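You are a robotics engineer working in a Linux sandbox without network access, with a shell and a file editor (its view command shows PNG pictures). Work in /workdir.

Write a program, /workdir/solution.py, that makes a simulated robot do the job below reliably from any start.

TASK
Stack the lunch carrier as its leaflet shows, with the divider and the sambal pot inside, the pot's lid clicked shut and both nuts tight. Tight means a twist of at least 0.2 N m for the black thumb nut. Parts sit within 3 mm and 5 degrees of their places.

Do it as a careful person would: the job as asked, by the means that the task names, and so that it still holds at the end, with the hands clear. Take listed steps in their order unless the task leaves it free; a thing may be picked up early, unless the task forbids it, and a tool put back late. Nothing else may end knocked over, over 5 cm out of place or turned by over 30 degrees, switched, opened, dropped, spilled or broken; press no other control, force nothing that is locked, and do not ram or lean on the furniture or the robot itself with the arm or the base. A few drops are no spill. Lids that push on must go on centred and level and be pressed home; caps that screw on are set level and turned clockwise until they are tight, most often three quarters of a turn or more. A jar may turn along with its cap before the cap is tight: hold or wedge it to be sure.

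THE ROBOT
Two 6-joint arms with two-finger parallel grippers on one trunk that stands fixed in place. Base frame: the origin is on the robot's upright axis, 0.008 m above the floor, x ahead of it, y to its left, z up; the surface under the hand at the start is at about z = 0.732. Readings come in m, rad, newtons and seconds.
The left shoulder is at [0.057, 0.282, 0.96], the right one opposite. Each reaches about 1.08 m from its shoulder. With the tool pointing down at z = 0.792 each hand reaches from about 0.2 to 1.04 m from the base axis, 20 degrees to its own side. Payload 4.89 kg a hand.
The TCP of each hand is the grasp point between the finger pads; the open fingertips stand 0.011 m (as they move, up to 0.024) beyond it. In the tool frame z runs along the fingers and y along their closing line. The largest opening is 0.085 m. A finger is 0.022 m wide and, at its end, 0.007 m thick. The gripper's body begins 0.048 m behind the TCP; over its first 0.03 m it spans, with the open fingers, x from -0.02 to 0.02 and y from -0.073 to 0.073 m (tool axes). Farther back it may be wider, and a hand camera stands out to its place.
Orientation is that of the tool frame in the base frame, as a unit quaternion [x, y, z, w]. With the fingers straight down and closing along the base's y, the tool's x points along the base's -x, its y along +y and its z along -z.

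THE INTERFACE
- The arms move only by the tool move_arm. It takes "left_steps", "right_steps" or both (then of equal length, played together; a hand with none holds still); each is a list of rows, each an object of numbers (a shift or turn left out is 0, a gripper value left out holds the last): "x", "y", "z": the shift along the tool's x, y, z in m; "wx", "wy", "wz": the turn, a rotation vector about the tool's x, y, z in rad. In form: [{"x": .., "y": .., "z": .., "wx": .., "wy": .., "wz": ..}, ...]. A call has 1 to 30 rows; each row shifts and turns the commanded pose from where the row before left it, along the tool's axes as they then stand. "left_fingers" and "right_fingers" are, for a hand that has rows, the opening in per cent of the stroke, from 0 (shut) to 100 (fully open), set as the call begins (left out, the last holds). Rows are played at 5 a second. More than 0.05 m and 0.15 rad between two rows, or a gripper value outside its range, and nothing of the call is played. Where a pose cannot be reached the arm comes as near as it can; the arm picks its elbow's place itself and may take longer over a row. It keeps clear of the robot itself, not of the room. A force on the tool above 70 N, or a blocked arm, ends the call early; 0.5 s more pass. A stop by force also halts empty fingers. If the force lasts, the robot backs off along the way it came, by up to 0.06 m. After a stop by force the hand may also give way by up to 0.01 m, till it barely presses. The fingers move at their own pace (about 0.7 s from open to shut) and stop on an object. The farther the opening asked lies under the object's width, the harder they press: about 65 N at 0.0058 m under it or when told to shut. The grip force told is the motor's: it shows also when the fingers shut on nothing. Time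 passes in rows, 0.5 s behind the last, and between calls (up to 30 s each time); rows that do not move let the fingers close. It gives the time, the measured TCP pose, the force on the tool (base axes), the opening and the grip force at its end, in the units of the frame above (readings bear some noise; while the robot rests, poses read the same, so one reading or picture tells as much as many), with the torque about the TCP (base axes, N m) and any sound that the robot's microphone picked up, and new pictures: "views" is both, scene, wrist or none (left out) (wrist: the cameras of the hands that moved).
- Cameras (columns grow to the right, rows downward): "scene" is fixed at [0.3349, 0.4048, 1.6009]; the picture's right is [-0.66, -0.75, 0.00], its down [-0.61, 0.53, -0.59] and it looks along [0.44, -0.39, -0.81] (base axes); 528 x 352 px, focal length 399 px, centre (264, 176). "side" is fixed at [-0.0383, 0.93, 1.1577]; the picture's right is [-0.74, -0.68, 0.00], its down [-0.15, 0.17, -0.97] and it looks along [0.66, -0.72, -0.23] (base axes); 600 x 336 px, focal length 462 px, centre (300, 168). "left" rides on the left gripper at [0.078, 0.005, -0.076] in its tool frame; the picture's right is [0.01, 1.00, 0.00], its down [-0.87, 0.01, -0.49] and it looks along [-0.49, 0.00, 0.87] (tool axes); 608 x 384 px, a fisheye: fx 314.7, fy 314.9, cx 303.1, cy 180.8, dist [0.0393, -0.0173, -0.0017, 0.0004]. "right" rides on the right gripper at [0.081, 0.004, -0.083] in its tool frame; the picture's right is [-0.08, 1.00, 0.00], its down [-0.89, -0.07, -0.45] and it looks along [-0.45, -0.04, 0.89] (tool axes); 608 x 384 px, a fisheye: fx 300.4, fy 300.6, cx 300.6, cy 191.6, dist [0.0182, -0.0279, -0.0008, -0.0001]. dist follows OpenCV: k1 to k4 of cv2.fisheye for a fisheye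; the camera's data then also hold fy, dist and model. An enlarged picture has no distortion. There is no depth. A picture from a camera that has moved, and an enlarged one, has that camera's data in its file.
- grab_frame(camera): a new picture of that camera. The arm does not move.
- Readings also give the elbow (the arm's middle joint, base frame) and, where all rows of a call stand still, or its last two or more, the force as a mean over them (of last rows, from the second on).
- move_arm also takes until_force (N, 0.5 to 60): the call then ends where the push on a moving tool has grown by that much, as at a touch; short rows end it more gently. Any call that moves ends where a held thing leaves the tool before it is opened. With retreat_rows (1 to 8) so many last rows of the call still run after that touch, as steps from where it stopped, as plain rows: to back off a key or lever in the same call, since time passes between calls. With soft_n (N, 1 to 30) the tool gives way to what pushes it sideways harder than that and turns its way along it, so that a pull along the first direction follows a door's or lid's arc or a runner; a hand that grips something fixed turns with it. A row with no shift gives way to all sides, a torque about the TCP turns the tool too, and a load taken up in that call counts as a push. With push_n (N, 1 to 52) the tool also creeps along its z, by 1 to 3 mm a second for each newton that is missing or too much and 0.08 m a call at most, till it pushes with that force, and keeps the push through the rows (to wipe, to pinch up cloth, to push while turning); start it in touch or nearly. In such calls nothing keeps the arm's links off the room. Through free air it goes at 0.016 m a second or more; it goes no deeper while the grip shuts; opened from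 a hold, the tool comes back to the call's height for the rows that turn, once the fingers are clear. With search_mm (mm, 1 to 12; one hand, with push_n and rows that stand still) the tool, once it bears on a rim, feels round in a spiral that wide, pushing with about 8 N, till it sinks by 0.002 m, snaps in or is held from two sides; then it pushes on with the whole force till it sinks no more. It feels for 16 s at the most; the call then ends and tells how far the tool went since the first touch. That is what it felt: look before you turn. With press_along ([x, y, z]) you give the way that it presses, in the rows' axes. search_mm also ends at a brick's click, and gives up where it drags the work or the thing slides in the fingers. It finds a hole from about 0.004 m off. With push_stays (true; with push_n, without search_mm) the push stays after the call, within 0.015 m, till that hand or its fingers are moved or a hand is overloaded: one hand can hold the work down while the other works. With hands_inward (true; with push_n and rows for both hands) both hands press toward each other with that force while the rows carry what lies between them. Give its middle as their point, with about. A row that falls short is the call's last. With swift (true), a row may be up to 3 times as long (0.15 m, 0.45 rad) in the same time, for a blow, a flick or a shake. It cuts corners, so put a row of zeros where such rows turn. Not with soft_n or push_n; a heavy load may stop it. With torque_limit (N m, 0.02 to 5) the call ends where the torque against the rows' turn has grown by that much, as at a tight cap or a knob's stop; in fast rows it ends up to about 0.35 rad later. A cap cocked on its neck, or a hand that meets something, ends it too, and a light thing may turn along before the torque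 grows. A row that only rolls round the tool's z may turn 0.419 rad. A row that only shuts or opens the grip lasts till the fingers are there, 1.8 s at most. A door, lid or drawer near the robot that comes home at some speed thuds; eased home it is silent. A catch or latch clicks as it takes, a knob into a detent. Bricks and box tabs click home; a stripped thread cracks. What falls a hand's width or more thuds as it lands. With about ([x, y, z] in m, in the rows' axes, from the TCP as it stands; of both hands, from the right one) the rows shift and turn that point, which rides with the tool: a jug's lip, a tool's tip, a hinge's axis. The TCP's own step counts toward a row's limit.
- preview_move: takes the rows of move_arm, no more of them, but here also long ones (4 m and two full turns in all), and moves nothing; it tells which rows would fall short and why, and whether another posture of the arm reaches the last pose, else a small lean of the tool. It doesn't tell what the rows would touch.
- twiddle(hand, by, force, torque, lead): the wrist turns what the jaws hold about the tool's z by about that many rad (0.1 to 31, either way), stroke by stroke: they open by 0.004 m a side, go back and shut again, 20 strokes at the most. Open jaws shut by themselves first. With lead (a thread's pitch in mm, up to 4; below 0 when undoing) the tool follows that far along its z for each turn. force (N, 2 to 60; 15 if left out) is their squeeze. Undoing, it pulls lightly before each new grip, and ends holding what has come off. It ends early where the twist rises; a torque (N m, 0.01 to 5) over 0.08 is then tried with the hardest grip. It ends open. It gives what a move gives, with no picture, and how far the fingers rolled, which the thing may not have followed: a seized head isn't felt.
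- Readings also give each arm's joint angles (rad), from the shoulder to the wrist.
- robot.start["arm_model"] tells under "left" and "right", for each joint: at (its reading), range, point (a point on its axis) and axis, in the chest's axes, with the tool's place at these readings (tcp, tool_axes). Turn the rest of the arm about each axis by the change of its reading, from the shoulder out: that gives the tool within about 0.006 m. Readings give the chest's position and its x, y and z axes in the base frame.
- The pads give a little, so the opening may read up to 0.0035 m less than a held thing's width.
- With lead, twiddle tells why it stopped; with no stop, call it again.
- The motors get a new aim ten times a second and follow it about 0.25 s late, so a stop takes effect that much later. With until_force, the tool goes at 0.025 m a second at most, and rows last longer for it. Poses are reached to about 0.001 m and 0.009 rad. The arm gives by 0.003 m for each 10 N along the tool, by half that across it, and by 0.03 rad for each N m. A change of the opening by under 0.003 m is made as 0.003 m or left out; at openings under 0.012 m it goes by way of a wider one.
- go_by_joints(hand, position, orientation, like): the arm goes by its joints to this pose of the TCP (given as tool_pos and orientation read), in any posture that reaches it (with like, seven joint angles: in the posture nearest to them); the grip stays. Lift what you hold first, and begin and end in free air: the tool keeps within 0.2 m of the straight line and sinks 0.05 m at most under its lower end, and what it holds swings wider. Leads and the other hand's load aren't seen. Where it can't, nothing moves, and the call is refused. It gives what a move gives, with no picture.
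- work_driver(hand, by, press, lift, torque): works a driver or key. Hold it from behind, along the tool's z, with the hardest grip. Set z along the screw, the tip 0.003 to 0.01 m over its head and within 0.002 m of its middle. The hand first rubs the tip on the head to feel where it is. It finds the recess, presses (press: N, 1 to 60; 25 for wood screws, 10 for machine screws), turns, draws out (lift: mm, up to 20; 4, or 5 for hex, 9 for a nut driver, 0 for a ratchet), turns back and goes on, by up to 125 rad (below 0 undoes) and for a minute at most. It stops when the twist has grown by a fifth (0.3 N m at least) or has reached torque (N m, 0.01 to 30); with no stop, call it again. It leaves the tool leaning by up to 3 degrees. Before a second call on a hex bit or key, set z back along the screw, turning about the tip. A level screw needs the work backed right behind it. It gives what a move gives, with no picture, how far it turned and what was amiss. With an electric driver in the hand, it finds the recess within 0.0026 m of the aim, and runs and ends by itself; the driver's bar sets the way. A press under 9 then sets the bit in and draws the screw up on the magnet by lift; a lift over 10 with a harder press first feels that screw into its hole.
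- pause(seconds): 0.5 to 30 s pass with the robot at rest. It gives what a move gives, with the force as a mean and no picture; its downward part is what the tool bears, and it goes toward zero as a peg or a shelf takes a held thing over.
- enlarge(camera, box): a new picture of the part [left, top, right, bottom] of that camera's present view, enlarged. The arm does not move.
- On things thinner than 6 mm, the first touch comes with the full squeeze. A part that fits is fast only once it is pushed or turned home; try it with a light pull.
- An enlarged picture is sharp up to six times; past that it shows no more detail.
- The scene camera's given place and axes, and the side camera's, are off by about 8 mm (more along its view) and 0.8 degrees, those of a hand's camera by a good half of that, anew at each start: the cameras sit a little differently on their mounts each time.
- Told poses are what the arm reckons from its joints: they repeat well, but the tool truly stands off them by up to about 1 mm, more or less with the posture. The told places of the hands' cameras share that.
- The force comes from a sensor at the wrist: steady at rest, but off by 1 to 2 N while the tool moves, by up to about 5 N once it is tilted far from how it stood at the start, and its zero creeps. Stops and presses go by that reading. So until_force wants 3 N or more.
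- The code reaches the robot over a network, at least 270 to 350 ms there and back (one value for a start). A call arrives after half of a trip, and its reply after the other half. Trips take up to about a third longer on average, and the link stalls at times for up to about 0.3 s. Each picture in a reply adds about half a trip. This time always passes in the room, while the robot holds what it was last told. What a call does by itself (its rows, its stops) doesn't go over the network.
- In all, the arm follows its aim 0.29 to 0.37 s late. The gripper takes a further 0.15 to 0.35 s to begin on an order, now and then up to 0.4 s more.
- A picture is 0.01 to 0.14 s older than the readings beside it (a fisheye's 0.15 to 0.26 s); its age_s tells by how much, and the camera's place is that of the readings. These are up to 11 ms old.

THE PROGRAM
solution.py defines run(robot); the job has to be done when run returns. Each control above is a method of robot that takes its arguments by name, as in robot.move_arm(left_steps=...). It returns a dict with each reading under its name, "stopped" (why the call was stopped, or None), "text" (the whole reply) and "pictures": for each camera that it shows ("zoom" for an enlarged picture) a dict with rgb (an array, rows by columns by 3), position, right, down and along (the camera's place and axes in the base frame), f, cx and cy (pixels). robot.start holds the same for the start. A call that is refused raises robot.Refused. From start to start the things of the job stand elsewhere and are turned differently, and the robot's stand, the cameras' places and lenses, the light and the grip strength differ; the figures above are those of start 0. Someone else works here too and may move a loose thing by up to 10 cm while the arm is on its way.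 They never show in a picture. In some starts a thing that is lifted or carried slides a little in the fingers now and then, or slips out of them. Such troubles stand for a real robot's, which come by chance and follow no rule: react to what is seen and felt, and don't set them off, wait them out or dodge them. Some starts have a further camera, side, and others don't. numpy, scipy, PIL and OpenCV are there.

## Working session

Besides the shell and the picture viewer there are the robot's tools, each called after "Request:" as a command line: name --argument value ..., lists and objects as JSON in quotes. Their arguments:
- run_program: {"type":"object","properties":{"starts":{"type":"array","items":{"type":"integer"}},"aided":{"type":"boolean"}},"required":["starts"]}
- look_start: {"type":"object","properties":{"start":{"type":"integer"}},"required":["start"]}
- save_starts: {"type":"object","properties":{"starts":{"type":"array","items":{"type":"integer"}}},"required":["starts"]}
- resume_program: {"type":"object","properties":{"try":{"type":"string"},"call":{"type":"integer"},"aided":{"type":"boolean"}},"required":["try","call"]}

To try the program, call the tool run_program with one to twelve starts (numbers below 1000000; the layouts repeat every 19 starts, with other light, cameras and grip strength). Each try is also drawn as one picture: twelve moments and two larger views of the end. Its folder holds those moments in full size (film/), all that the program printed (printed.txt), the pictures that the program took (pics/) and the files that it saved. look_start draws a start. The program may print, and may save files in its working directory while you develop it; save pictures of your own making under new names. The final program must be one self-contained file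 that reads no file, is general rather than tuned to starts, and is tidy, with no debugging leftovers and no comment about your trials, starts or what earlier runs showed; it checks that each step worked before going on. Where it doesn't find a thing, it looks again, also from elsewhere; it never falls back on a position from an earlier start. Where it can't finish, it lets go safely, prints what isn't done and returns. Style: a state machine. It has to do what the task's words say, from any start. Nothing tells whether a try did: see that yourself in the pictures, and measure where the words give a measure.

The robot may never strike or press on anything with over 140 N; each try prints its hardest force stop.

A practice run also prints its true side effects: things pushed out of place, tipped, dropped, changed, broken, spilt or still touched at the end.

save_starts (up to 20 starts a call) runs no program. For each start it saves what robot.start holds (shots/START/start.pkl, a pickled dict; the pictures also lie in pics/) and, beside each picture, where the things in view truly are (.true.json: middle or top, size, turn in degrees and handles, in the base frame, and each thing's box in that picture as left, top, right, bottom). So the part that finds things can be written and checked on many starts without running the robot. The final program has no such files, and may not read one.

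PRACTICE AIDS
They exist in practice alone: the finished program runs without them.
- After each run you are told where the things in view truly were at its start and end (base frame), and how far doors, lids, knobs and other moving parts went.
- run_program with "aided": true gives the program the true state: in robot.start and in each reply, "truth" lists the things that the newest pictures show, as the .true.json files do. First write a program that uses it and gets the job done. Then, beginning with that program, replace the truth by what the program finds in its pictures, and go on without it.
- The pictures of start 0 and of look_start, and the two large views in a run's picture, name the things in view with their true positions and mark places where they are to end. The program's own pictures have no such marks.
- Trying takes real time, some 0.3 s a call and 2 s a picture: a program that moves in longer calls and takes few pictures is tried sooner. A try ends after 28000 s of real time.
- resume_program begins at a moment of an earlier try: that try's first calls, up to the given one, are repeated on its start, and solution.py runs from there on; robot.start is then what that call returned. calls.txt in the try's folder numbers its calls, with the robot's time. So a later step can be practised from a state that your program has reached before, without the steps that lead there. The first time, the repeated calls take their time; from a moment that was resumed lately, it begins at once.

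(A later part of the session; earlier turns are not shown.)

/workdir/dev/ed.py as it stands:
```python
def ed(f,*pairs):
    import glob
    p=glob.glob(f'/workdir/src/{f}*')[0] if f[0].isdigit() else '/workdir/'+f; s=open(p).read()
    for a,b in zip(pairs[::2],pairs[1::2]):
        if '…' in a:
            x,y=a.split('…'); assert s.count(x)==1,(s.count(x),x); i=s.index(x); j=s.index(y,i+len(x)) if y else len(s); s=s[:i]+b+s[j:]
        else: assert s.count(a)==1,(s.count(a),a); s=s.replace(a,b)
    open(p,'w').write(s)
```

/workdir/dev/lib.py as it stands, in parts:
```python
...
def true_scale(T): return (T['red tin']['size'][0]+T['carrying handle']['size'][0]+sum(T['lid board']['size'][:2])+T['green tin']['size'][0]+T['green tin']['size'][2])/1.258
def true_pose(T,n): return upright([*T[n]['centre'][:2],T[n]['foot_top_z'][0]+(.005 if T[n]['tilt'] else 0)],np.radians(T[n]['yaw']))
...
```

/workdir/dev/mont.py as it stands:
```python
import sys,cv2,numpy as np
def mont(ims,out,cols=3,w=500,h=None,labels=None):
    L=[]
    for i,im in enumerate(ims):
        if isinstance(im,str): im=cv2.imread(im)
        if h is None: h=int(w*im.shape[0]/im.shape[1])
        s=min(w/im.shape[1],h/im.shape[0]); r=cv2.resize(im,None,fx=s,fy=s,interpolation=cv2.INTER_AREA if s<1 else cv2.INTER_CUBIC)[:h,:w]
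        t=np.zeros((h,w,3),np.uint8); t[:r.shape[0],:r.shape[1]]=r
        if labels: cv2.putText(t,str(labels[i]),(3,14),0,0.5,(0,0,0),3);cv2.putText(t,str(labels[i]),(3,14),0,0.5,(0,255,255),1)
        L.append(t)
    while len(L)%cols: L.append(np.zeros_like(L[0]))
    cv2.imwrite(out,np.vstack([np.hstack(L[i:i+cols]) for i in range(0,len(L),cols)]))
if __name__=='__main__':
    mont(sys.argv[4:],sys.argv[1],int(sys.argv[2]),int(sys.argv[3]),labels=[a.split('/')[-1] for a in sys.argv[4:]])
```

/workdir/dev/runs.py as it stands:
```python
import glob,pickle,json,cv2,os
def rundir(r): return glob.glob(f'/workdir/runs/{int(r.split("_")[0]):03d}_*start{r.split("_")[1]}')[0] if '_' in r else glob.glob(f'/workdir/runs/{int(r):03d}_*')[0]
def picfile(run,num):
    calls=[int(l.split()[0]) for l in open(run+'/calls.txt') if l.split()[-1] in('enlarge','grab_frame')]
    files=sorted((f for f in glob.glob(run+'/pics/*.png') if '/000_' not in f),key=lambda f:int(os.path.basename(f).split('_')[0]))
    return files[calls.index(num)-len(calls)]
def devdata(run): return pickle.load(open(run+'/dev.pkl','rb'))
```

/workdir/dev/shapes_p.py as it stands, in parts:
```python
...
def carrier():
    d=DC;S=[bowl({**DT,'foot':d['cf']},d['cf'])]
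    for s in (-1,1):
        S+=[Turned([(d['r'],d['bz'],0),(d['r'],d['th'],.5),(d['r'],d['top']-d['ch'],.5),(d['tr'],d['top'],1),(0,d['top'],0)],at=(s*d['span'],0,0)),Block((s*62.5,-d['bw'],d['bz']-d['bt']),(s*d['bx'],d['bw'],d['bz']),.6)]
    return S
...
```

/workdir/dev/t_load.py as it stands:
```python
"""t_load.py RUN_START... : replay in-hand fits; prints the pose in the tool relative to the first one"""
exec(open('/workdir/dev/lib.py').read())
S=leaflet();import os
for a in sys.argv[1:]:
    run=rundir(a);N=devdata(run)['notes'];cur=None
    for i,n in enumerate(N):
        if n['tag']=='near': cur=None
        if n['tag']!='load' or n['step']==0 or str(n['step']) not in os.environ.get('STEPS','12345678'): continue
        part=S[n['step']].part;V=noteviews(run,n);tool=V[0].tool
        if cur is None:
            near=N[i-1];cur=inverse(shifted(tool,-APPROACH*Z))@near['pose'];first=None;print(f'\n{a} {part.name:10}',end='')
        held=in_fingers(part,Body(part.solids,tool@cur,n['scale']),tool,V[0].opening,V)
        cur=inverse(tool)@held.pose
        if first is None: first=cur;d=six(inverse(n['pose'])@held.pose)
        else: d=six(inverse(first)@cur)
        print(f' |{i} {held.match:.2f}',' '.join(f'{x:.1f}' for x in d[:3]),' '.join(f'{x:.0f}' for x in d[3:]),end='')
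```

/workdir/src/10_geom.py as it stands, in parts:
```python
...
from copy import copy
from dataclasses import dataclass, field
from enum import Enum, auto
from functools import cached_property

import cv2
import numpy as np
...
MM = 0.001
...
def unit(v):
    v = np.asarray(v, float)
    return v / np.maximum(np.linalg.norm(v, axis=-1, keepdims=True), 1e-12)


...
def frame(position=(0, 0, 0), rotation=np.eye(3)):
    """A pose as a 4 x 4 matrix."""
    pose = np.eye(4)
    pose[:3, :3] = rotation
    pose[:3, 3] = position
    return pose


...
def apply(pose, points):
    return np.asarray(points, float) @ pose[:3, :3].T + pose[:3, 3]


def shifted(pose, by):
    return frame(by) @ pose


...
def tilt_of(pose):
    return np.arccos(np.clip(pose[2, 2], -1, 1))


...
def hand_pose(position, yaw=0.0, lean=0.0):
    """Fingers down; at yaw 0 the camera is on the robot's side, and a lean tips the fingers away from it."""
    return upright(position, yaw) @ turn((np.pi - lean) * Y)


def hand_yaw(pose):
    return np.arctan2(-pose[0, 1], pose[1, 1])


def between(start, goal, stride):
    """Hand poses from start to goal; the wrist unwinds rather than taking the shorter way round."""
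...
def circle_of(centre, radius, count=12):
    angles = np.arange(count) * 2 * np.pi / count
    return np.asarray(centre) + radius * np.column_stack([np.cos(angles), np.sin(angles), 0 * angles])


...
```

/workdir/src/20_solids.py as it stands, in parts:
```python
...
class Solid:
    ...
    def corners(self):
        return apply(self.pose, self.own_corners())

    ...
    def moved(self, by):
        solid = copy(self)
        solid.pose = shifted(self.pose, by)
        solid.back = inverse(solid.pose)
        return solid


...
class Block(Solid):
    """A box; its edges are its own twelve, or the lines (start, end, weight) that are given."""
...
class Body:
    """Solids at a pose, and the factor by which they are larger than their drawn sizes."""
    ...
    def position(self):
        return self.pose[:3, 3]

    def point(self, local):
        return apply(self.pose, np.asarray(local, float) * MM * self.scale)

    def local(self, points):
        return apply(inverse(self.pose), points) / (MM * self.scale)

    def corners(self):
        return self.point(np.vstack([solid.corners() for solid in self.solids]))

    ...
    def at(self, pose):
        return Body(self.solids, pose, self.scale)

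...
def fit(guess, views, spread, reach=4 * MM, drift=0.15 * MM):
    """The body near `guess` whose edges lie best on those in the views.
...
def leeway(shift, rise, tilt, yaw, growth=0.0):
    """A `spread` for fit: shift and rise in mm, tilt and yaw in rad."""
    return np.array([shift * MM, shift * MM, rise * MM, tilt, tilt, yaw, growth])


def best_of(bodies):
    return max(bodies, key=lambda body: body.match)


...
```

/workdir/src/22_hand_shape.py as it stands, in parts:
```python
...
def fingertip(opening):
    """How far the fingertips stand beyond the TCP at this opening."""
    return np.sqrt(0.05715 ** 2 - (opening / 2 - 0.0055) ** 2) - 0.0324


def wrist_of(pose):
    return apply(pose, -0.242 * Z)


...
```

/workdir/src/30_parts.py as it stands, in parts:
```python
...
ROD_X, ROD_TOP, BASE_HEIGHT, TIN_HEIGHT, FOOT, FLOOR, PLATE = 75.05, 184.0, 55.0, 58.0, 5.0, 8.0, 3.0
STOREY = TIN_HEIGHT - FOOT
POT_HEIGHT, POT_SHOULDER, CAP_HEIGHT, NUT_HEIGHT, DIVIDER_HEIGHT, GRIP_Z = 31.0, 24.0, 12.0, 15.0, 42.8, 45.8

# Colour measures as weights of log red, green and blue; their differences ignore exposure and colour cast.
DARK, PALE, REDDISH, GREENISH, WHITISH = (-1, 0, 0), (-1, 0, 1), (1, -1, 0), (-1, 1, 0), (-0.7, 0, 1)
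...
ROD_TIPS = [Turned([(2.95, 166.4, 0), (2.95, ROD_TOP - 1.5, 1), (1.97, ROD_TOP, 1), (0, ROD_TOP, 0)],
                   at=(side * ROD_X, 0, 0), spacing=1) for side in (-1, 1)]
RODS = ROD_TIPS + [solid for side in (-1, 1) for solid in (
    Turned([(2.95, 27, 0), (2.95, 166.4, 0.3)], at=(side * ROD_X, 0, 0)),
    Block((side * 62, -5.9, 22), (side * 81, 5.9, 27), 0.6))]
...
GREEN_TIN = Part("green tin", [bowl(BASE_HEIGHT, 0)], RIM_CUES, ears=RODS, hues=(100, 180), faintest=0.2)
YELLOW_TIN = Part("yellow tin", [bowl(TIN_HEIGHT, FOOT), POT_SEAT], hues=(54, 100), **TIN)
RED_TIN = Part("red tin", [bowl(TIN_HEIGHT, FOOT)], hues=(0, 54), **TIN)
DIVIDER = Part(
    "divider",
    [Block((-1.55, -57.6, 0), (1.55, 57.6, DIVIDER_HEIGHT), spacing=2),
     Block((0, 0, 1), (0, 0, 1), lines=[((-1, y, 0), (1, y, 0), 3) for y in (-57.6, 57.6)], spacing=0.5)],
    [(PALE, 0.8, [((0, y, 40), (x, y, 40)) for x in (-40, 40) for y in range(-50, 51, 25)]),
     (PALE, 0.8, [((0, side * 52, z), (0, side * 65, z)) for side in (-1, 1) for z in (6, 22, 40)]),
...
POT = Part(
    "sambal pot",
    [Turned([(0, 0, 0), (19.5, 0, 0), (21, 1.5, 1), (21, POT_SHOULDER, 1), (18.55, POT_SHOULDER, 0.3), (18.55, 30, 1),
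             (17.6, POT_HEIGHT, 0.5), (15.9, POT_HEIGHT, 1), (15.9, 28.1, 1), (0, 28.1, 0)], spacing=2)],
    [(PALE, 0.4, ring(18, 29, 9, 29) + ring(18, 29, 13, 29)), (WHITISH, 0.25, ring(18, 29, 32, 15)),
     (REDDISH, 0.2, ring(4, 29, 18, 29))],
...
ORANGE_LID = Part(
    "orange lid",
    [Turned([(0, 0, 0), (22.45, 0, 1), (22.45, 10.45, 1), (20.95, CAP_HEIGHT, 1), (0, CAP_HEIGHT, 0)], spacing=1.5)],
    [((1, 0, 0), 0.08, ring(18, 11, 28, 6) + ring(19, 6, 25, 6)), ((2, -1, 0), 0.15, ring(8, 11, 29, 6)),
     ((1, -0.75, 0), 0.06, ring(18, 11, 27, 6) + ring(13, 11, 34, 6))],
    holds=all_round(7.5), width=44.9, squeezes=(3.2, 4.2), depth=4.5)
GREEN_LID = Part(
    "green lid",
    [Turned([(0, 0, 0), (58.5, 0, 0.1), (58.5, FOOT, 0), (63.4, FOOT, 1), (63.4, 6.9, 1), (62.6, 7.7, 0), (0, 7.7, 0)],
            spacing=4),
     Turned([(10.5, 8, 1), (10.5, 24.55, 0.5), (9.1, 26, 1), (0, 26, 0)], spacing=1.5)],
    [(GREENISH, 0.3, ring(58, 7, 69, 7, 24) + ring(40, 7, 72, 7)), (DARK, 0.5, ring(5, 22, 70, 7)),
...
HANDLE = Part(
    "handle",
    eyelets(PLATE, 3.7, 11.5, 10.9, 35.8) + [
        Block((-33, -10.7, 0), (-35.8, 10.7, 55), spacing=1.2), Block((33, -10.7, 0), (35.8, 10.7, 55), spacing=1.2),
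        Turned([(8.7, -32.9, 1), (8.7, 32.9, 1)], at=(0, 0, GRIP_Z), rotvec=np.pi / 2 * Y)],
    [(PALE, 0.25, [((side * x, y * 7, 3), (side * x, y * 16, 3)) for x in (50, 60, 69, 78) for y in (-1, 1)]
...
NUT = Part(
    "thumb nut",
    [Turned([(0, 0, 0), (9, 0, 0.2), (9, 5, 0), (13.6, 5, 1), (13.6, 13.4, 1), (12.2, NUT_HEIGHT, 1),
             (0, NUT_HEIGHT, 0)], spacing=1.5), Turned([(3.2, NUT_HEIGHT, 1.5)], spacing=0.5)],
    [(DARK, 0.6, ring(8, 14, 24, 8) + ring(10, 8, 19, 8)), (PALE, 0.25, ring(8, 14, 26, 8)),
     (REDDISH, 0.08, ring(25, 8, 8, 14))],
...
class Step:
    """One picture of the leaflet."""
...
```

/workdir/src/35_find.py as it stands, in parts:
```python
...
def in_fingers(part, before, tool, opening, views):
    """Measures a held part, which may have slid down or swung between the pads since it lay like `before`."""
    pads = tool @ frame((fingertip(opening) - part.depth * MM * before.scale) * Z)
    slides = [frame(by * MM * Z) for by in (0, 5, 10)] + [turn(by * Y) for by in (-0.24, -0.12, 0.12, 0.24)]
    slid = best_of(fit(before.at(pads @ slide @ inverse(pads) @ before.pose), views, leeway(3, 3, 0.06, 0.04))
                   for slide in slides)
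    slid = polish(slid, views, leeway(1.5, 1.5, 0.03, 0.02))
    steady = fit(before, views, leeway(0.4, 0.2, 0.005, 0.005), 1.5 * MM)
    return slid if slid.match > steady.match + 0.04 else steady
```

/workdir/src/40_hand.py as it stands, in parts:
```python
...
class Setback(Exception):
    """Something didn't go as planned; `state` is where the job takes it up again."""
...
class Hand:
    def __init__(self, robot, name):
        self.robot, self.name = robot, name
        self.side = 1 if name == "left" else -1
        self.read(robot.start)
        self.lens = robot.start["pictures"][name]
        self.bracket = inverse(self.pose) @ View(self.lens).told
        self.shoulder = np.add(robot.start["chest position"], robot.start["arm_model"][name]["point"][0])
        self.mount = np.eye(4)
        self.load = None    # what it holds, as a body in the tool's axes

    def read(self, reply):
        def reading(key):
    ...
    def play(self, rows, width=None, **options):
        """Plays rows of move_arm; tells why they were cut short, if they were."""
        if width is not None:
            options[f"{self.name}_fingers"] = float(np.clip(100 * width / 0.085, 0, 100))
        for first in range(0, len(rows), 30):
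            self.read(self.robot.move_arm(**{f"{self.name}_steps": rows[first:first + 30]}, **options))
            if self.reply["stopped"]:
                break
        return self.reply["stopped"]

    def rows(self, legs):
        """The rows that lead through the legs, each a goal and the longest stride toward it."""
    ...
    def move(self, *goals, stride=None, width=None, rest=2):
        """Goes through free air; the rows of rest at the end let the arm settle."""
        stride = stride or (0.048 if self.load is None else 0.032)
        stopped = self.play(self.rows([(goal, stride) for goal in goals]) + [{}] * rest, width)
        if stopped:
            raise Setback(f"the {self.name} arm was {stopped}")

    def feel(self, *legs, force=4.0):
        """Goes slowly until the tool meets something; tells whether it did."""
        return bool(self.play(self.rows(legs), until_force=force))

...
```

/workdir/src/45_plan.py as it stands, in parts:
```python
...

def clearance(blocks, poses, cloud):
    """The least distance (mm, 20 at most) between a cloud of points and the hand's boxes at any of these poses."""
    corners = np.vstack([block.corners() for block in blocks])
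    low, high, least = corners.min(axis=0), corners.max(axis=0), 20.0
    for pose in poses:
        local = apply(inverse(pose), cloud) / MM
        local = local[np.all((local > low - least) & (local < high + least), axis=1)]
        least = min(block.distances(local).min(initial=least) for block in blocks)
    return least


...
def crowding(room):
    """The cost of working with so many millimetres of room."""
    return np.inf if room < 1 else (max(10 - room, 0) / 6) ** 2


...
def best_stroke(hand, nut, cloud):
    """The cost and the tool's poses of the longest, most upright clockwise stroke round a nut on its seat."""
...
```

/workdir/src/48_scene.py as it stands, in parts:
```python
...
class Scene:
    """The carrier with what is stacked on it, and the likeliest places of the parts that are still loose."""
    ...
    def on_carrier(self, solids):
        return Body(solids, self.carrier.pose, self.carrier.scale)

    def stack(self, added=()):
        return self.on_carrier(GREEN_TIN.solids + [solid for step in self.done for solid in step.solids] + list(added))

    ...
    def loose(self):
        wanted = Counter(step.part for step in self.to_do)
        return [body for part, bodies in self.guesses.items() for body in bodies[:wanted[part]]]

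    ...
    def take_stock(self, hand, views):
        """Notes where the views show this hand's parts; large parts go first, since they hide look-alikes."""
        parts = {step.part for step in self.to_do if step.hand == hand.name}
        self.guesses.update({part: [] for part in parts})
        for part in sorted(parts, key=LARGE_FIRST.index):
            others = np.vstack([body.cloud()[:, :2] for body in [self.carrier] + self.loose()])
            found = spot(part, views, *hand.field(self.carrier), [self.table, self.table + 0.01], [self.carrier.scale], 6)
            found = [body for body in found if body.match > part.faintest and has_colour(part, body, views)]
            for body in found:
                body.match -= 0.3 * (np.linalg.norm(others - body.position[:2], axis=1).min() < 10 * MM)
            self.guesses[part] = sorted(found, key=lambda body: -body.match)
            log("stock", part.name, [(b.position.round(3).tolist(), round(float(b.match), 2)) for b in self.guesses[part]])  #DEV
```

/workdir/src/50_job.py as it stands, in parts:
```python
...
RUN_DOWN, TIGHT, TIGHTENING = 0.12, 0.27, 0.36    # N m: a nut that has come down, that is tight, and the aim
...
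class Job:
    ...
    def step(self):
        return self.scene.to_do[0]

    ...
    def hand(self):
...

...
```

View /tmp/v/a.png

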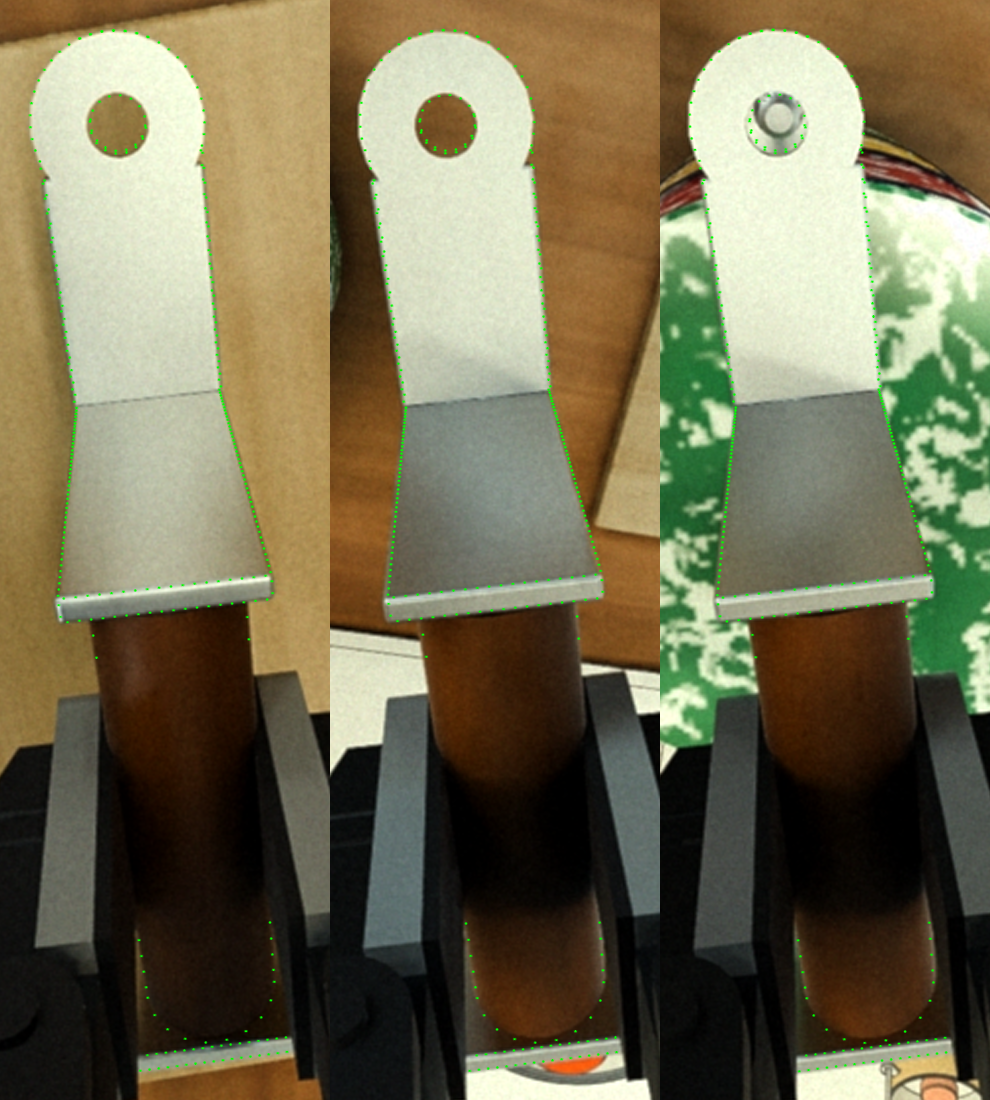

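```bash
cd /workdir && . dev/env && python - <<'E'
from ed import ed
ed('35','    steady = fit(before, views, leeway(0.4, 0.2, 0.005, 0.005), 1.5 * MM)\n','''    steady = best_of(fit(before.at(shifted(before.pose, -by * MM * Z)), views, leeway(0.4, 0.3, 0.005, 0.005), MM)
                     for by in (0, 0.6))
''')
E
STEPS=567 python dev/t_load.py 14_0 14_3 14_8 14_11
```

```text
14_0 green lid  |69 0.64 0.0 0.1 0.2 7 0 -0 |71 0.68 -0.2 -0.2 0.2 -3 5 -2 |72 0.68 -0.4 0.0 0.3 -5 3 -0
14_0 handle     |80 0.79 0.2 -0.1 -1.0 -2 -9 2 |82 0.80 -0.0 0.1 0.2 -0 -1 -1 |83 0.81 0.3 -0.4 0.3 -1 1 -3 |88 0.81 0.3 -0.2 0.6 -2 -1 -2 |89 0.80 0.2 -0.3 0.3 0 1 -3
14_0 thumb nut  |97 0.78 0.1 -0.1 -0.1 -1 -1 0 |99 0.68 -0.0 0.1 0.1 0 -0 0 |100 0.84 -0.1 0.2 0.1 1 -0 0 |105 0.73 -0.0 0.5 0.1 1 -0 0 |106 0.83 -0.2 0.4 0.1 1 -1 0
14_3 green lid  |62 0.65 -0.1 0.1 0.1 13 -2 1 |64 0.66 -0.1 -0.3 0.2 -1 -1 2 |65 0.69 -0.1 -0.3 0.1 -4 -2 1
14_3 handle     |73 0.75 -0.0 0.1 -0.1 4 1 0 |75 0.68 -0.0 -0.4 -0.2 0 2 -1 |76 0.74 0.2 0.6 -0.2 -0 2 5
14_3 thumb nut  |84 0.67 0.2 -0.1 -0.2 -1 -3 0 |86 0.83 0.1 -0.1 -0.0 -0 1 0 |87 0.75 0.6 -0.4 0.2 0 3 -0
14_8 green lid  |62 0.69 0.1 0.2 -0.0 7 0 -0 |64 0.68 0.0 -0.2 -0.0 -5 2 0 |65 0.61 -0.3 0.1 -0.1 -8 -0 4
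14_8 handle     |73 0.80 -0.1 -0.3 -0.1 -4 1 4 |75 0.76 0.1 0.2 2.2 0 17 1 |76 0.78 0.2 0.1 2.3 1 17 -0
14_8 thumb nut  |84 0.68 0.1 0.1 0.0 6 -2 -0 |86 0.81 -0.0 -0.2 -0.1 0 1 0 |87 0.84 0.2 0.0 -0.0 0 1 0
14_11 green lid  |62 0.68 -0.1 0.1 0.0 11 -1 1 |64 0.62 -0.0 -0.1 -0.2 -1 0 0 |65 0.61 0.1 0.0 -0.1 -5 2 0
14_11 handle     |74 0.80 0.0 0.1 -0.1 1 -0 -0 |76 0.75 0.1 0.1 0.2 -4 0 2 |77 0.75 0.0 -0.0 0.1 -4 2 2
14_11 thumb nut  |85 0.87 -0.1 -0.0 0.2 2 -1 -0 |87 0.85 0.1 -0.2 -0.5 0 -1 -0 |88 0.78 0.2 -0.1 -0.4 0 -1 -0 |93 0.82 0.0 0.2 -0.5 -1 -2 -0 |94 0.70 0.2 -0.2 -0.4 -0 -1 -0
```

```bash
cd /workdir && . dev/env && python - <<'E'
from ed import ed
ed('35','''    steady = best_of(fit(before.at(shifted(before.pose, -by * MM * Z)), views, leeway(0.4, 0.3, 0.005, 0.005), MM)
                     for by in (0, 0.6))
''','''    steady = fit(before, views, leeway(0.5, 0.3, 0.008, 0.005), 1.5 * MM)
''')
E
cat runs/01*/text.txt | grep -iE "stopped|short|reach|could" | sed -E 's/[0-9.]+/#/g' | sort | uniq -c | sort -rn | cut -c1-330 | head -20; for s in 0 3 11; do W=250 dev/lg 14 $s 'TIGHTEN' 'CHECK' 'tq' | head -10; done; grep -B1 -A22 -- "--- 292$" runs/014_start8/text.txt | cut -c1-200
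```

```text
     61 stopped in row # (right hand): the force on the tool changed by as much as was asked; the commanded pose now lies on the row's line, as far along as the tool got
     23 every row is in reach
     12 stopped in row # (left hand): the force on the tool changed by as much as was asked; the commanded pose now lies on the row's line, as far along as the tool got
      9 stopped: the jaws are shut, and hold nothing
      6 stopped in row # (right hand): the held thing left the tool; the commanded pose is now the measured one
      3 stopped in row # (right hand): the torque grew by the amount asked; the commanded pose is now the measured one
      2 stopped: the grip shut on nothing
      2 stopped in row # (right hand): the arm was blocked (forearm on something outside); the commanded pose is now the measured one
      1 right hand would fall short: row # (row #: joint # at its end (# is at the shoulder); short by # m and # rad; no clear posture reaches the last pose from here; it does with the tool turned by [#, -#, #] rad about the base axes)
[512 1100s] tq [-0.09 0.06 0.07] [0.3 0.7 0.2] [([0.785 0.04 0.82] -173.0 0) ([0.86 -0.267 0.749] -28.0 0) ([0.713 0.031 0.899] -124.0 0)]
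[513 1101s] tq [-0.1 0. 0.07] [-0.1 0.8 -0.2] [([0.785 0.04 0.82] -173.0 0) ([0.86 -0.267 0.749] -28.0 0) ([0.713 0.031 0.899] -125.0 0)]
[514 1102s] tq [-0.11 0.03 0.05] [0.1 0.7 -0.4] [([0.785 0.04 0.82] -173.0 0) ([0.86 -0.267 0.749] -28.0 0) ([0.713 0.031 0.899] -126.0 0)]
[515 1104s] tq [-0.1 0.05 0.04] [0.2 0.7 0.2] [([0.785 0.04 0.82] -173.0 0) ([0.86 -0.267 0.749] -28.0 0) ([0.713 0.032 0.899] -128.0 0)]
[516 1105s] tq [-0.12 0.06 0.04] [0.3 0.8 0.5] [([0.785 0.04 0.82] -173.0 0) ([0.86 -0.267 0.749] -28.0 0) ([0.713 0.032 0.899] -129.0 0)]
[517 1107s] tq [-0.11 0.06 0.04] [0.3 0.8 0.1] [([0.785 0.04 0.82] -173.0 0) ([0.86 -0.267 0.749] -28.0 0) ([0.713 0.032 0.899] -130.0 0)]
[518 1108s] tq [-0.12 0.08 0.05] [0.4 0.8 -0.2] [([0.785 0.04 0.82] -173.0 0) ([0.86 -0.267 0.749] -28.0 0) ([0.713 0.032 0.899] -131.0 0)]
[519 1110s] tq [-0.14 0. 0.04] [-0.1 1. -0.1] [([0.785 0.04 0.82] -173.0 0) ([0.86 -0.267 0.749] -28.0 0) ([0.713 0.032 0.899] -132.0 0)]
[520 1111s] tq [-0.14 0.08 0.05] [0.4 1. 0.1] [([0.785 0.04 0.82] -173.0 0) ([0.86 -0.267 0.749] -28.0 0) ([0.713 0.032 0.899] -133.0 0)]
[521 1112s] tq [-0.13 0.08 0.04] [0.5 1. 0.] [([0.785 0.04 0.82] -173.0 0) ([0.86 -0.267 0.749] -28.0 0) ([0.713 0.032 0.899] -134.0 0)]
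[397 842s] tq [0.04 0.05 0.02] [0.6 -0.2 0.2] [([0.718 0.017 0.827] -58.0 0) ([0.518 -0.327 0.742] -86.0 0) ([0.758 -0.047 0.911] -131.0 0)]
[398 844s] tq [0.06 0. 0.01] [0.2 -0.4 0.3] [([0.718 0.017 0.827] -58.0 0) ([0.518 -0.327 0.742] -86.0 0) ([0.758 -0.047 0.911] -131.0 0)]
[399 845s] tq [0.11 0. 0.02] [0.2 -0.6 0.4] [([0.718 0.017 0.827] -58.0 0) ([0.518 -0.327 0.742] -86.0 0) ([0.758 -0.047 0.911] -131.0 0)]
[400 847s] tq [0.11 0.02 0.02] [0.3 -0.6 0.3] [([0.718 0.017 0.827] -58.0 0) ([0.518 -0.327 0.742] -86.0 0) ([0.758 -0.047 0.911] -131.0 0)]
[401 848s] tq [0.11 0.02 0.] [0.2 -0.6 0.5] [([0.718 0.017 0.827] -58.0 0) ([0.518 -0.327 0.742] -86.0 0) ([0.758 -0.047 0.911] -131.0 0)]
[402 850s] tq [0.14 0.03 0.] [0.4 -0.8 0.4] [([0.718 0.017 0.827] -58.0 0) ([0.518 -0.327 0.742] -86.0 0) ([0.758 -0.047 0.911] -131.0 0)]
[403 851s] tq [0.15 0.01 0.01] [0.3 -0.9 0.2] [([0.718 0.017 0.827] -58.0 0) ([0.518 -0.327 0.742] -86.0 0) ([0.758 -0.047 0.911] -131.0 0)]
[404 853s] tq [0.11 0.01 0.01] [0.2 -0.7 0.6] [([0.718 0.017 0.827] -58.0 0) ([0.518 -0.327 0.742] -86.0 0) ([0.758 -0.047 0.911] -131.0 0)]
[405 854s] tq [0.09 0. 0.02] [0.2 -0.5 0.5] [([0.718 0.017 0.827] -58.0 0) ([0.518 -0.327 0.742] -86.0 0) ([0.758 -0.047 0.911] -131.0 0)]
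[406 855s] tq [0.09 0.04 0.02] [0.4 -0.6 0.2] [([0.718 0.017 0.827] -58.0 0) ([0.518 -0.327 0.742] -86.0 0) ([0.758 -0.047 0.911] -131.0 0)]
[605 1219s] tq [-0.19 -0.2 0.02] [-0.6 1.1 2.2] [([0.829 -0.038 0.842] -50.0 0) ([0.856 -0.375 0.765] 52.0 0) ([0.879 -0.098 0.928] -99.0 0)]
[606 1221s] tq [-0.28 -0.39 0.02] [0. 1.3 2.4] [([0.829 -0.038 0.842] -50.0 0) ([0.856 -0.375 0.765] 52.0 0) ([0.88 -0.098 0.928] -100.0 0)]
[607 1222s] tq [-0.23 -0.46 0.] [0.4 0.8 2.2] [([0.829 -0.037 0.842] -51.0 0) ([0.856 -0.375 0.765] 52.0 0) ([0.879 -0.098 0.928] -101.0 0)]
[608 1224s] tq [-0.22 -0.42 0.02] [0.2 0.9 2.5] [([0.83 -0.036 0.843] -52.0 1) ([0.856 -0.375 0.765] 52.0 0) ([0.88 -0.098 0.928] -102.0 1)]
[609 1225s] tq [-0.24 -0.46 -0.02] [0.5 1.2 -0.2] [([0.831 -0.035 0.843] -53.0 1) ([0.856 -0.375 0.765] 52.0 0) ([0.879 -0.098 0.928] -103.0 1)]
[610 1226s] tq [-0.27 -0.54 -0.03] [1. 0.7 1.2] [([0.832 -0.034 0.843] -54.0 1) ([0.856 -0.375 0.765] 52.0 0) ([0.879 -0.098 0.928] -104.0 1)]
[611 1228s] tq [-0.23 -0.53 -0.03] [0.9 1. -0.1] [([0.833 -0.033 0.844] -55.0 1) ([0.856 -0.375 0.765] 52.0 0) ([0.879 -0.097 0.928] -106.0 2)]
[612 1229s] tq [-0.26 -0.52 -0.06] [0.7 0.9 0.1] [([0.833 -0.032 0.844] -56.0 2) ([0.856 -0.375 0.765] 52.0 0) ([0.879 -0.097 0.928] -107.0 2)]
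[613 1231s] tq [-0.33 -0.64 -0.07] [1. 1.2 -0.5] [([0.834 -0.031 0.844] -57.0 2) ([0.856 -0.375 0.765] 52.0 0) ([0.879 -0.097 0.928] -108.0 2)]
[614 1232s] tq [-0.29 -0.59 -0.05] [0.9 1.1 -0.3] [([0.835 -0.03 0.844] -58.0 2) ([0.856 -0.375 0.765] 52.0 0) ([0.879 -0.097 0.928] -109.0 2)]
chest axes: [[1.0, 0.0, 0.0], [0.0, 1.0, 0.0], [0.0, 0.0, 1.0]]
--- 292
time: 540.6
left_tool_pos: [0.4417, 0.46, 1.0501]
left_orientation: [0.002, 1.0, 0.0, 0.002]
left_force: [0.2, -0.2, -0.1]
left_wrist_torque: [0.03, 0.03, -0.03]
left_opening: 0.0141
left_grasp_force: 0.0
left_joint angles: [-0.463, -0.302, 0.0, 2.063, 1.765, 1.569, -0.466]
left_elbow: [-0.0499, 0.3569, 1.366]
right_tool_pos: [0.6631, -0.0002, 0.9329]
right_orientation: [-0.514, 0.858, 0.001, -0.003]
right_force: [0.1, 0.3, 0.0]
right_wrist_torque: [-0.06, -0.02, -0.02]
right_opening: 0.0324
right_grasp_force: 0.0
right_joint angles: [0.424, 0.635, 0.0, 1.264, 1.894, 1.569, -0.656]
right_elbow: [0.2871, -0.3101, 1.3021]
right joints allow a turn about the tool's z of: [3.665, -2.269]
chest position: [-0.0, -0.0, 0.96]
chest axes: [[1.0, 0.0, 0.0], [0.0, 1.0, 0.0], [0.0, 0.0, 1.0]]
--- 293
time: 542.6
```

```bash
cd /workdir && . dev/env && python - <<'E'
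from ed import ed
ed('10','from dataclasses import dataclass, field','from dataclasses import dataclass, field, replace')
ed('30',
'STOREY = TIN_HEIGHT - FOOT\n','STOREY = TIN_HEIGHT - FOOT\nLID_TOP = BASE_HEIGHT + 2 * STOREY + PLATE\nSNUG, TIGHT = 0.12, 0.36    # N m: the twist of a nut that has come down, and the twist it is tightened to\n',
'''    [Block((-1.55, -57.6, 0), (1.55, 57.6, DIVIDER_HEIGHT), spacing=2),
     Block((0, 0, 1), (0, 0, 1), lines=[((-1, y, 0), (1, y, 0), 3) for y in (-57.6, 57.6)], spacing=0.5)],
''','''    [Block((-1.55, -57.6, 0), (1.55, 57.6, DIVIDER_HEIGHT), spacing=2)],
''',
'''    proud: float = 0.0      # how far…''','''    proud: float = 0.0      # how far over its seat it may rest until it is pressed or screwed home
    twist: float = 0.0      # for a nut that is on its rod already: how hard it is to be screwed down
    raised: float = 0.0     # how far over its seat the part was seen after this step

    @property
    def place(self):
        return tuple(self.seat)

    @cached_property
    def solids(self):
        return [solid.moved(self.seat) for solid in self.part.solids]


def leaflet():
    """The steps in their order. One tight nut alone would lever the lid up, so the first waits for the second."""
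    first, second, third = (BASE_HEIGHT - FOOT + index * STOREY for index in range(3))
    yellow = Step(YELLOW_TIN, "left", first * Z, ROD_TOP - 41 - first, GREEN_TIN.solids)
    pot = Step(POT, "right", (first + FLOOR) * Z, 7, yellow.solids)
    nuts = [Step(NUT, "right", tip.pose[:3, 3] + (LID_TOP + PLATE) * Z, ROD_TOP - LID_TOP - PLATE, [tip], 8)
            for tip in ROD_TIPS]
    return [Step(DIVIDER, "right", PLATE * Z, BASE_HEIGHT - PLATE, GREEN_TIN.solids), yellow, pot,
            Step(ORANGE_LID, "right", pot.seat + POT_SHOULDER * Z, POT_HEIGHT - POT_SHOULDER, pot.solids, 2),
            Step(RED_TIN, "left", second * Z, ROD_TOP - 41 - second, GREEN_TIN.solids),
            Step(GREEN_LID, "right", third * Z, ROD_TOP - FOOT - third, RODS),
            Step(HANDLE, "right", LID_TOP * Z, ROD_TOP - LID_TOP, RODS, 2),
            *nuts, replace(nuts[1], twist=SNUG), replace(nuts[0], twist=TIGHT), replace(nuts[1], twist=TIGHT)]
''')
ed('35','''    pads = tool @ frame((fingertip''','''    if part is DIVIDER:
        return fit(before, views, np.array([0.4 * MM, 0, 0, 0, 0, 0, 0]), 1.2 * MM)
    pads = tool @ frame((fingertip''')
open('/workdir/src/35_find.py','a').write('''

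def flat_in_pads(pose):
    """The pose (tool axes) that the divider takes as the pads close on its faces."""
    face = np.sign(pose[1, 0]) * Y
    up = unit(pose[:3, 2] * [1, 0, 1])
    return frame(pose[:3, 3] * [1, 0, 1], np.column_stack([face, np.cross(up, face), up]))
''')
ed('40','''        self.load = None    # what it holds, as a body in the tool's axes
''','''        self.load = None    # what it holds, as a body in the tool's axes
        self.heard = ""
''',
'''    def reaches(self, pose):…    def drawn_in''','''    def wrist_joints(self, pose):
        """The places of the wrist's two bends with the tool at this pose, and the axis of the elbow."""
        way = wrist_of(pose) - self.shoulder
        bearing = np.arctan2(way[1], way[0]) + self.side * np.arcsin(min(0.135 / np.hypot(*way[:2]), 1))
        across = np.array([-np.sin(bearing), np.cos(bearing), 0])
        return wrist_of(pose), wrist_of(pose) - 0.1 * unit(np.cross(pose[:3, 2], across)), across

    def spine(self, pose):
        """Points along the middle of the gripper's body and of the wrist."""
        outer, inner, _ = self.wrist_joints(pose)
        return np.vstack([np.linspace(apply(pose, -0.12 * Z), outer, 4), np.linspace(outer, inner, 3)])

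    def reaches(self, pose):
        """Whether the upper arm and the forearm span the way to this pose, with the wrist's roll in its range."""
        _, inner, across = self.wrist_joints(pose)
        span = inner - self.shoulder
        return np.linalg.norm(span - across * (span @ across)) < 0.805 and abs(hand_yaw(pose)) < 2.3

''',
'''            if self.reply["stopped"]:
                break''','''            self.heard += self.reply.get("heard") or ""
            if self.reply["stopped"]:
                break''',
'''        stopped = self.play(self.rows([(goal, stride) for goal in goals]) + [{}] * rest, width)
''','''        rows = [{}] * (width is not None) + self.rows([(goal, stride) for goal in goals]) + [{}] * rest
        stopped = self.play(rows, width)
''',
'''    def wind(self, poses, torque):…    def set_fingers''','''    def bear_down(self, pose, push):
        """Feels down to about this pose and stays there with this push; tells whether it got the push."""
        free = self.force
        if self.feel((shifted(pose, -8 * MM * Z), 3 * MM)):
            for _ in range(8):
                missing = push * Z - (self.force - free)
                if missing[2] < 0.2 * push:
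                    return True
                self.move(shifted(self.pose, -missing * [0.15, 0.15, 0.3] * MM))
        return False

    def wind(self, poses, torque):
        """Shuts the fingers and turns through the poses until that takes this torque; tells whether it did."""
        stopped = self.play([{}] + self.rows([(pose, 0.01) for pose in poses]), 0, torque_limit=torque)
        if not self.grips_something or (stopped and "torque" not in stopped):
            raise Setback("the fingers lost the nut")
        return bool(stopped)

    def twist_about(self, point):
        """The torque that the tool feels about the upright through this point."""
        return self.torque[2] + np.cross(self.pose[:3, 3] - point, self.force)[2]

''')
open('/workdir/src/45_plan.py','a').write('''

def best_hold(hand, carrier, cloud, turner, stroke):
    """The cost and the tool's pose with which shut fingers bear on the green lid, well clear of the turning hand."""
    blocks, best = hand.blocks(0.1 * MM), (np.inf, None)
    cloud = cloud[carrier.local(cloud)[:, 2] > LID_TOP + 2]
    turning = [stroke[0], stroke[len(stroke) // 2], stroke[-1]]
    swept = np.vstack([Body(turner.blocks(0.04), pose).cloud()[::3] for pose in turning])
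    spine = np.vstack([turner.spine(pose) for pose in turning])
    for spot in carrier.point(circle_of(LID_TOP * Z, 42)):
        for yaw, lean in product((0.5, 0.9, 1.3, 1.7), (0.2, 0.35, 0.5, 0.65)):
            pose = hand_pose(spot, -hand.side * yaw, lean) @ frame((-9 * MM, 0, -fingertip(0)))
            way = between(pose, shifted(pose, 0.06 * Z), 0.03)
            apart = np.linalg.norm(hand.spine(pose)[:, None] - spine, axis=2).min()
            cost = 0.5 * lean + (max(0.2 - apart, 0) / 0.04) ** 2 - 4 * np.linalg.norm(spot - stroke[0][:3, 3])
            if cost < best[0] and hand.reaches(way[1]):
                cost += crowding(clearance(blocks, way, cloud)) + crowding(clearance(blocks, way, swept, 40) - 30)
                if cost < best[0]:
                    best = cost, pose
    return best
''')
ed('10','from functools import cached_property\n','from functools import cached_property\nfrom itertools import product\n')
ed('45','''def clearance(blocks, poses, cloud):
    """The least distance (mm, 20 at most) between a cloud of points and the hand's boxes at any of these poses."""''','''def clearance(blocks, poses, cloud, least=20.0):
    """The least distance (mm, up to `least`) between a cloud of points and the hand's boxes at any of these poses."""''',
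'low, high, least = corners.min(axis=0), corners.max(axis=0), 20.0','low, high = corners.min(axis=0), corners.max(axis=0)',
'    for spot in carrier.point(','    for place in carrier.point(','hand_pose(spot, -hand','hand_pose(place, -hand','norm(spot - stroke','norm(place - stroke')
ed('48','''    def stack(self, added=()):…    def top_storey''','''    def stack(self, added=(), but=None):
        """The carrier with what is on it, with some more solids, or without the part of one step."""
        latest = {step.place: step for step in self.done if but is None or step.place != but.place}
        solids = [solid.moved(step.raised * Z) if step.raised else solid for step in latest.values() for solid in step.solids]
        return self.on_carrier(GREEN_TIN.solids + solids + list(added))

''',
'wanted = Counter(step.part for step in self.to_do)','wanted = Counter(step.part for step in self.to_do if not step.twist)',
'if step.hand == hand.name}','if step.hand == hand.name and not step.twist}')
E
cat > dev/t_hold.py <<'E'
exec(open('/workdir/dev/lib.py').read())
TT=json.load(open('dev/truth.json'))
class R: start=pickle.load(open('shots/0/start.pkl','rb'))
H={n:Hand(R,n) for n in('left','right')};O={}
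for L in list(TT):
    T=TT[L];sc=Scene();sc.carrier=car=Body(GREEN_TIN.solids,true_pose(T,'green tin'),true_scale(T));sc.done,sc.to_do=sc.to_do[:9],sc.to_do[9:]
    line=f'{L:>2} {car.position[:2]} {T["green tin"]["yaw"]%180:4.0f}';t=time.time()
    for k,s in enumerate(sc.to_do[:2]):
        cloud=sc.stack(but=s).cloud();line+=' ||';opts=[]
        for h,o in ((H['left'],H['right']),(H['right'],H['left'])):
            c,st=best_stroke(h,Body(NUT.solids,frame(car.point(s.seat)),car.scale),cloud)
            if not st: line+=' --';continue
            c2,p=best_hold(o,car,sc.stack().cloud(),h,st)
            line+=f' {h.name[0].upper()}{len(st)}/{np.pi-tilt_of(st[0]):.1f}/y{hand_yaw(st[len(st)//2]):.1f} c{c+c2:.1f}'+('' if p is None else f' h{hand_yaw(p):.1f}/{np.pi-tilt_of(p):.2f}');opts.append((c+c2,h.name,st,p))
        O[L,k]=min(opts,key=lambda o:o[0])
    print(line,round(time.time()-t))
pickle.dump(O,open('/tmp/holds.pkl','wb'))
E
python dev/t_hold.py
```

```text
 0 [0.78 0.05]   17 || L18/0.0/y0.2 cinf R18/0.0/y0.2 cinf || L17/0.0/y0.3 cinf -- 5
 1 [0.63 0.1 ]   81 || L18/0.0/y1.4 cinf R18/0.0/y1.4 cinf || L16/0.0/y1.4 cinf R16/0.0/y1.4 cinf 7
 2 [0.77 0.03]   73 || L19/0.0/y1.3 cinf R19/0.0/y1.3 cinf || L18/0.0/y1.2 cinf R10/0.2/y1.2 cinf 6
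 3 [0.69 0.03]  119 || L18/0.0/y-1.1 cinf R18/0.0/y-1.1 cinf || L18/0.0/y-1.1 cinf R18/0.0/y-1.1 cinf 7
 4 [0.78 0.03]   13 || L18/0.0/y0.2 cinf R10/0.2/y0.2 cinf || L18/0.0/y0.2 cinf R18/0.0/y0.2 cinf 6
 5 [0.74 0.06]   87 || L19/0.0/y1.5 cinf R14/0.1/y1.4 cinf || L19/0.0/y1.5 cinf R19/0.0/y1.5 cinf 7
 6 [ 0.78 -0.06]  167 || L18/0.0/y-0.3 cinf R18/0.0/y-0.3 cinf || -- R18/0.0/y-0.3 cinf 5
 7 [0.67 0.03]   82 || L19/0.0/y1.4 cinf R19/0.0/y1.4 cinf || L18/0.0/y1.4 cinf R18/0.0/y1.4 cinf 7
 8 [0.73 0.03]   25 || L18/0.0/y0.4 cinf R18/0.0/y0.4 cinf || L18/0.0/y0.4 cinf R18/0.0/y0.4 cinf 7
 9 [0.73 0.04]    7 || L19/0.0/y0.1 cinf R19/0.0/y0.1 cinf || L18/0.0/y0.1 cinf R15/0.1/y0.1 cinf 6
10 [ 0.75 -0.04]   53 || L19/0.0/y0.9 cinf R19/0.0/y0.9 cinf || L21/0.0/y0.9 cinf R21/0.0/y0.9 cinf 7
11 [ 0.83 -0.03]  129 || -- R7/0.1/y-0.6 cinf || L19/0.0/y-0.9 cinf R19/0.0/y-0.9 cinf 4
12 [0.74 0.06]   87 || L19/0.0/y1.5 cinf R13/0.1/y1.4 cinf || L19/0.0/y1.5 cinf R19/0.0/y1.5 cinf 7
13 [0.77 0.04]   63 || L18/0.0/y1.1 cinf R18/0.0/y1.1 cinf || L17/0.0/y1.1 cinf R8/0.2/y1.1 cinf 7
14 [0.61 0.05]  102 || L16/0.0/y-1.4 cinf R16/0.0/y-1.4 cinf || L18/0.0/y-1.4 cinf R18/0.0/y-1.4 cinf 7
15 [ 0.81 -0.01]   62 || L17/0.0/y1.1 cinf R7/0.2/y1.1 cinf || L17/0.0/y1.1 cinf R17/0.0/y1.1 cinf 7
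16 [0.77 0.08]   93 || L18/0.0/y-1.6 cinf -- || L17/0.0/y1.6 cinf R17/0.0/y1.6 cinf 5
17 [0.71 0.01]   73 || L19/0.0/y1.3 cinf R19/0.0/y1.3 cinf || L18/0.0/y1.2 cinf R18/0.0/y1.2 cinf 7
18 [0.81 0.06]   17 || L19/0.0/y0.3 cinf R19/0.0/y0.3 cinf || L8/0.1/y0.0 cinf -- 4
```

```bash
cd /workdir && . dev/env && cat > /tmp/t3.py <<'E'
exec(open('/workdir/dev/lib.py').read())
TT=json.load(open('dev/truth.json'))
class R: start=pickle.load(open('shots/0/start.pkl','rb'))
H={n:Hand(R,n) for n in('left','right')}
for L,k,tn in (('8',0,'right'),('7',0,'left')):
    T=TT[L];sc=Scene();sc.carrier=car=Body(GREEN_TIN.solids,true_pose(T,'green tin'),true_scale(T));sc.done,sc.to_do=sc.to_do[:9],sc.to_do[9:]
    s=sc.to_do[k];turner=H[tn];hand=H['left' if tn=='right' else 'right']
    c,stroke=best_stroke(turner,Body(NUT.solids,frame(car.point(s.seat)),car.scale),sc.stack(but=s).cloud());print(stroke[0][:3,3]-car.position)
    cloud=sc.stack().cloud();blocks=hand.blocks(.1*MM);cloud = cloud[car.local(cloud)[:, 2] > LID_TOP + 2]
    turning = [stroke[0], stroke[len(stroke) // 2], stroke[-1]]
    swept = np.vstack([Body(turner.blocks(0.04), pose).cloud()[::3] for pose in turning]);spine = np.vstack([turner.spine(pose) for pose in turning])
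    for place in car.point(circle_of(LID_TOP * Z, 46)):
        if (place-car.position)[1]*hand.side<-.01: continue
        print((place-car.position)[:2]*1e3,end='')
        for yaw,lean in product((.5,1.1,1.7),(.35,.65)):
            pose = hand_pose(place, -hand.side * yaw, lean) @ frame((-9 * MM, 0, -fingertip(0)));way = between(pose, shifted(pose, 0.06 * Z), 0.03)
            print(f' |{clearance(blocks,way,cloud):2.0f} {clearance(blocks,way[:1],swept,60):2.0f} {clearance(blocks,way,swept,60):2.0f} {1e3*np.linalg.norm(hand.spine(pose)[:, None] - spine, axis=2).min():.0f}',end='')
        print()
E
python /tmp/t3.py
```

```text
[0.06 0.03 0.19]
[39.47 18.41] | 0  0  0 63 | 0  0  0 104 | 0  0  0 52 | 0  0  0 92 | 0  0  0 38 | 0  0  0 77
[24.98 35.67] | 0  0  0 81 | 0  0  0 123 | 0  0  0 73 | 0  0  0 113 | 0  0  0 59 | 0  0  0 96
[ 3.8  43.38] | 2  0  0 103 |10  0  0 145 | 8  0  0 95 |11  0  0 133 | 5  0  0 79 |10  0  0 111
[-18.41  39.47] | 0  0  0 113 |12  0  0 164 |14  0  0 112 |17  0  0 148 | 1  0  0 93 |15  0  0 119
[-35.67  24.98] | 4  0  0 114 | 9  9  0 177 | 8  0  0 121 |10  0  0 155 | 2  0  0 102 |11  0  0 121
[-43.38   3.8 ] | 0  0  0 107 | 0 11  0 176 | 0  0  0 106 | 0  0  0 155 | 0  0  0 95 | 0  0  0 116
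[43.38 -3.8 ] | 0  0  0 52 | 0  0  0 97 | 0  0  0 42 | 0  0  0 76 | 0  0  0 22 | 0  0  0 57
[-0.01 -0.08  0.21]
[ -6.82 -48.52] | 0  0  0 37 | 0  0  0 74 | 0  0  0 21 | 0  0  0 62 | 0  0  0 20 | 0  0  0 61
[ 18.36 -45.43] | 0  0  0 21 | 0  0  0 53 | 0  0  0 19 | 0  0  0 51 | 0  0  0 38 | 0  0  0 69
[ 38.61 -30.17] | 0  0  0 28 | 0  0  0 41 | 0  0  0 30 | 0  0  0 42 | 0  0  0 51 | 2  0  0 75
[48.52 -6.82] | 0  0  0 39 | 0  0  0 39 | 0  0  0 29 | 0  0  0 24 | 0  0  0 37 | 0  0  0 78
[-48.52   6.82] | 5  0  0 31 |15  0  0 108 | 0  0  0 40 | 1  0  0 82 | 0  0  0 33 | 0  0  0 30
[-45.43 -18.36] | 6  0  0 39 |13  0  0 112 | 0  0  0 51 | 3  0  0 79 | 0  0  0 33 | 0  0  0 45
[-30.17 -38.61] | 0  0  0 52 | 0  0  0 95 | 0  0  0 41 | 0  0  0 72 | 0  0  0 20 | 0  0  0 52
```

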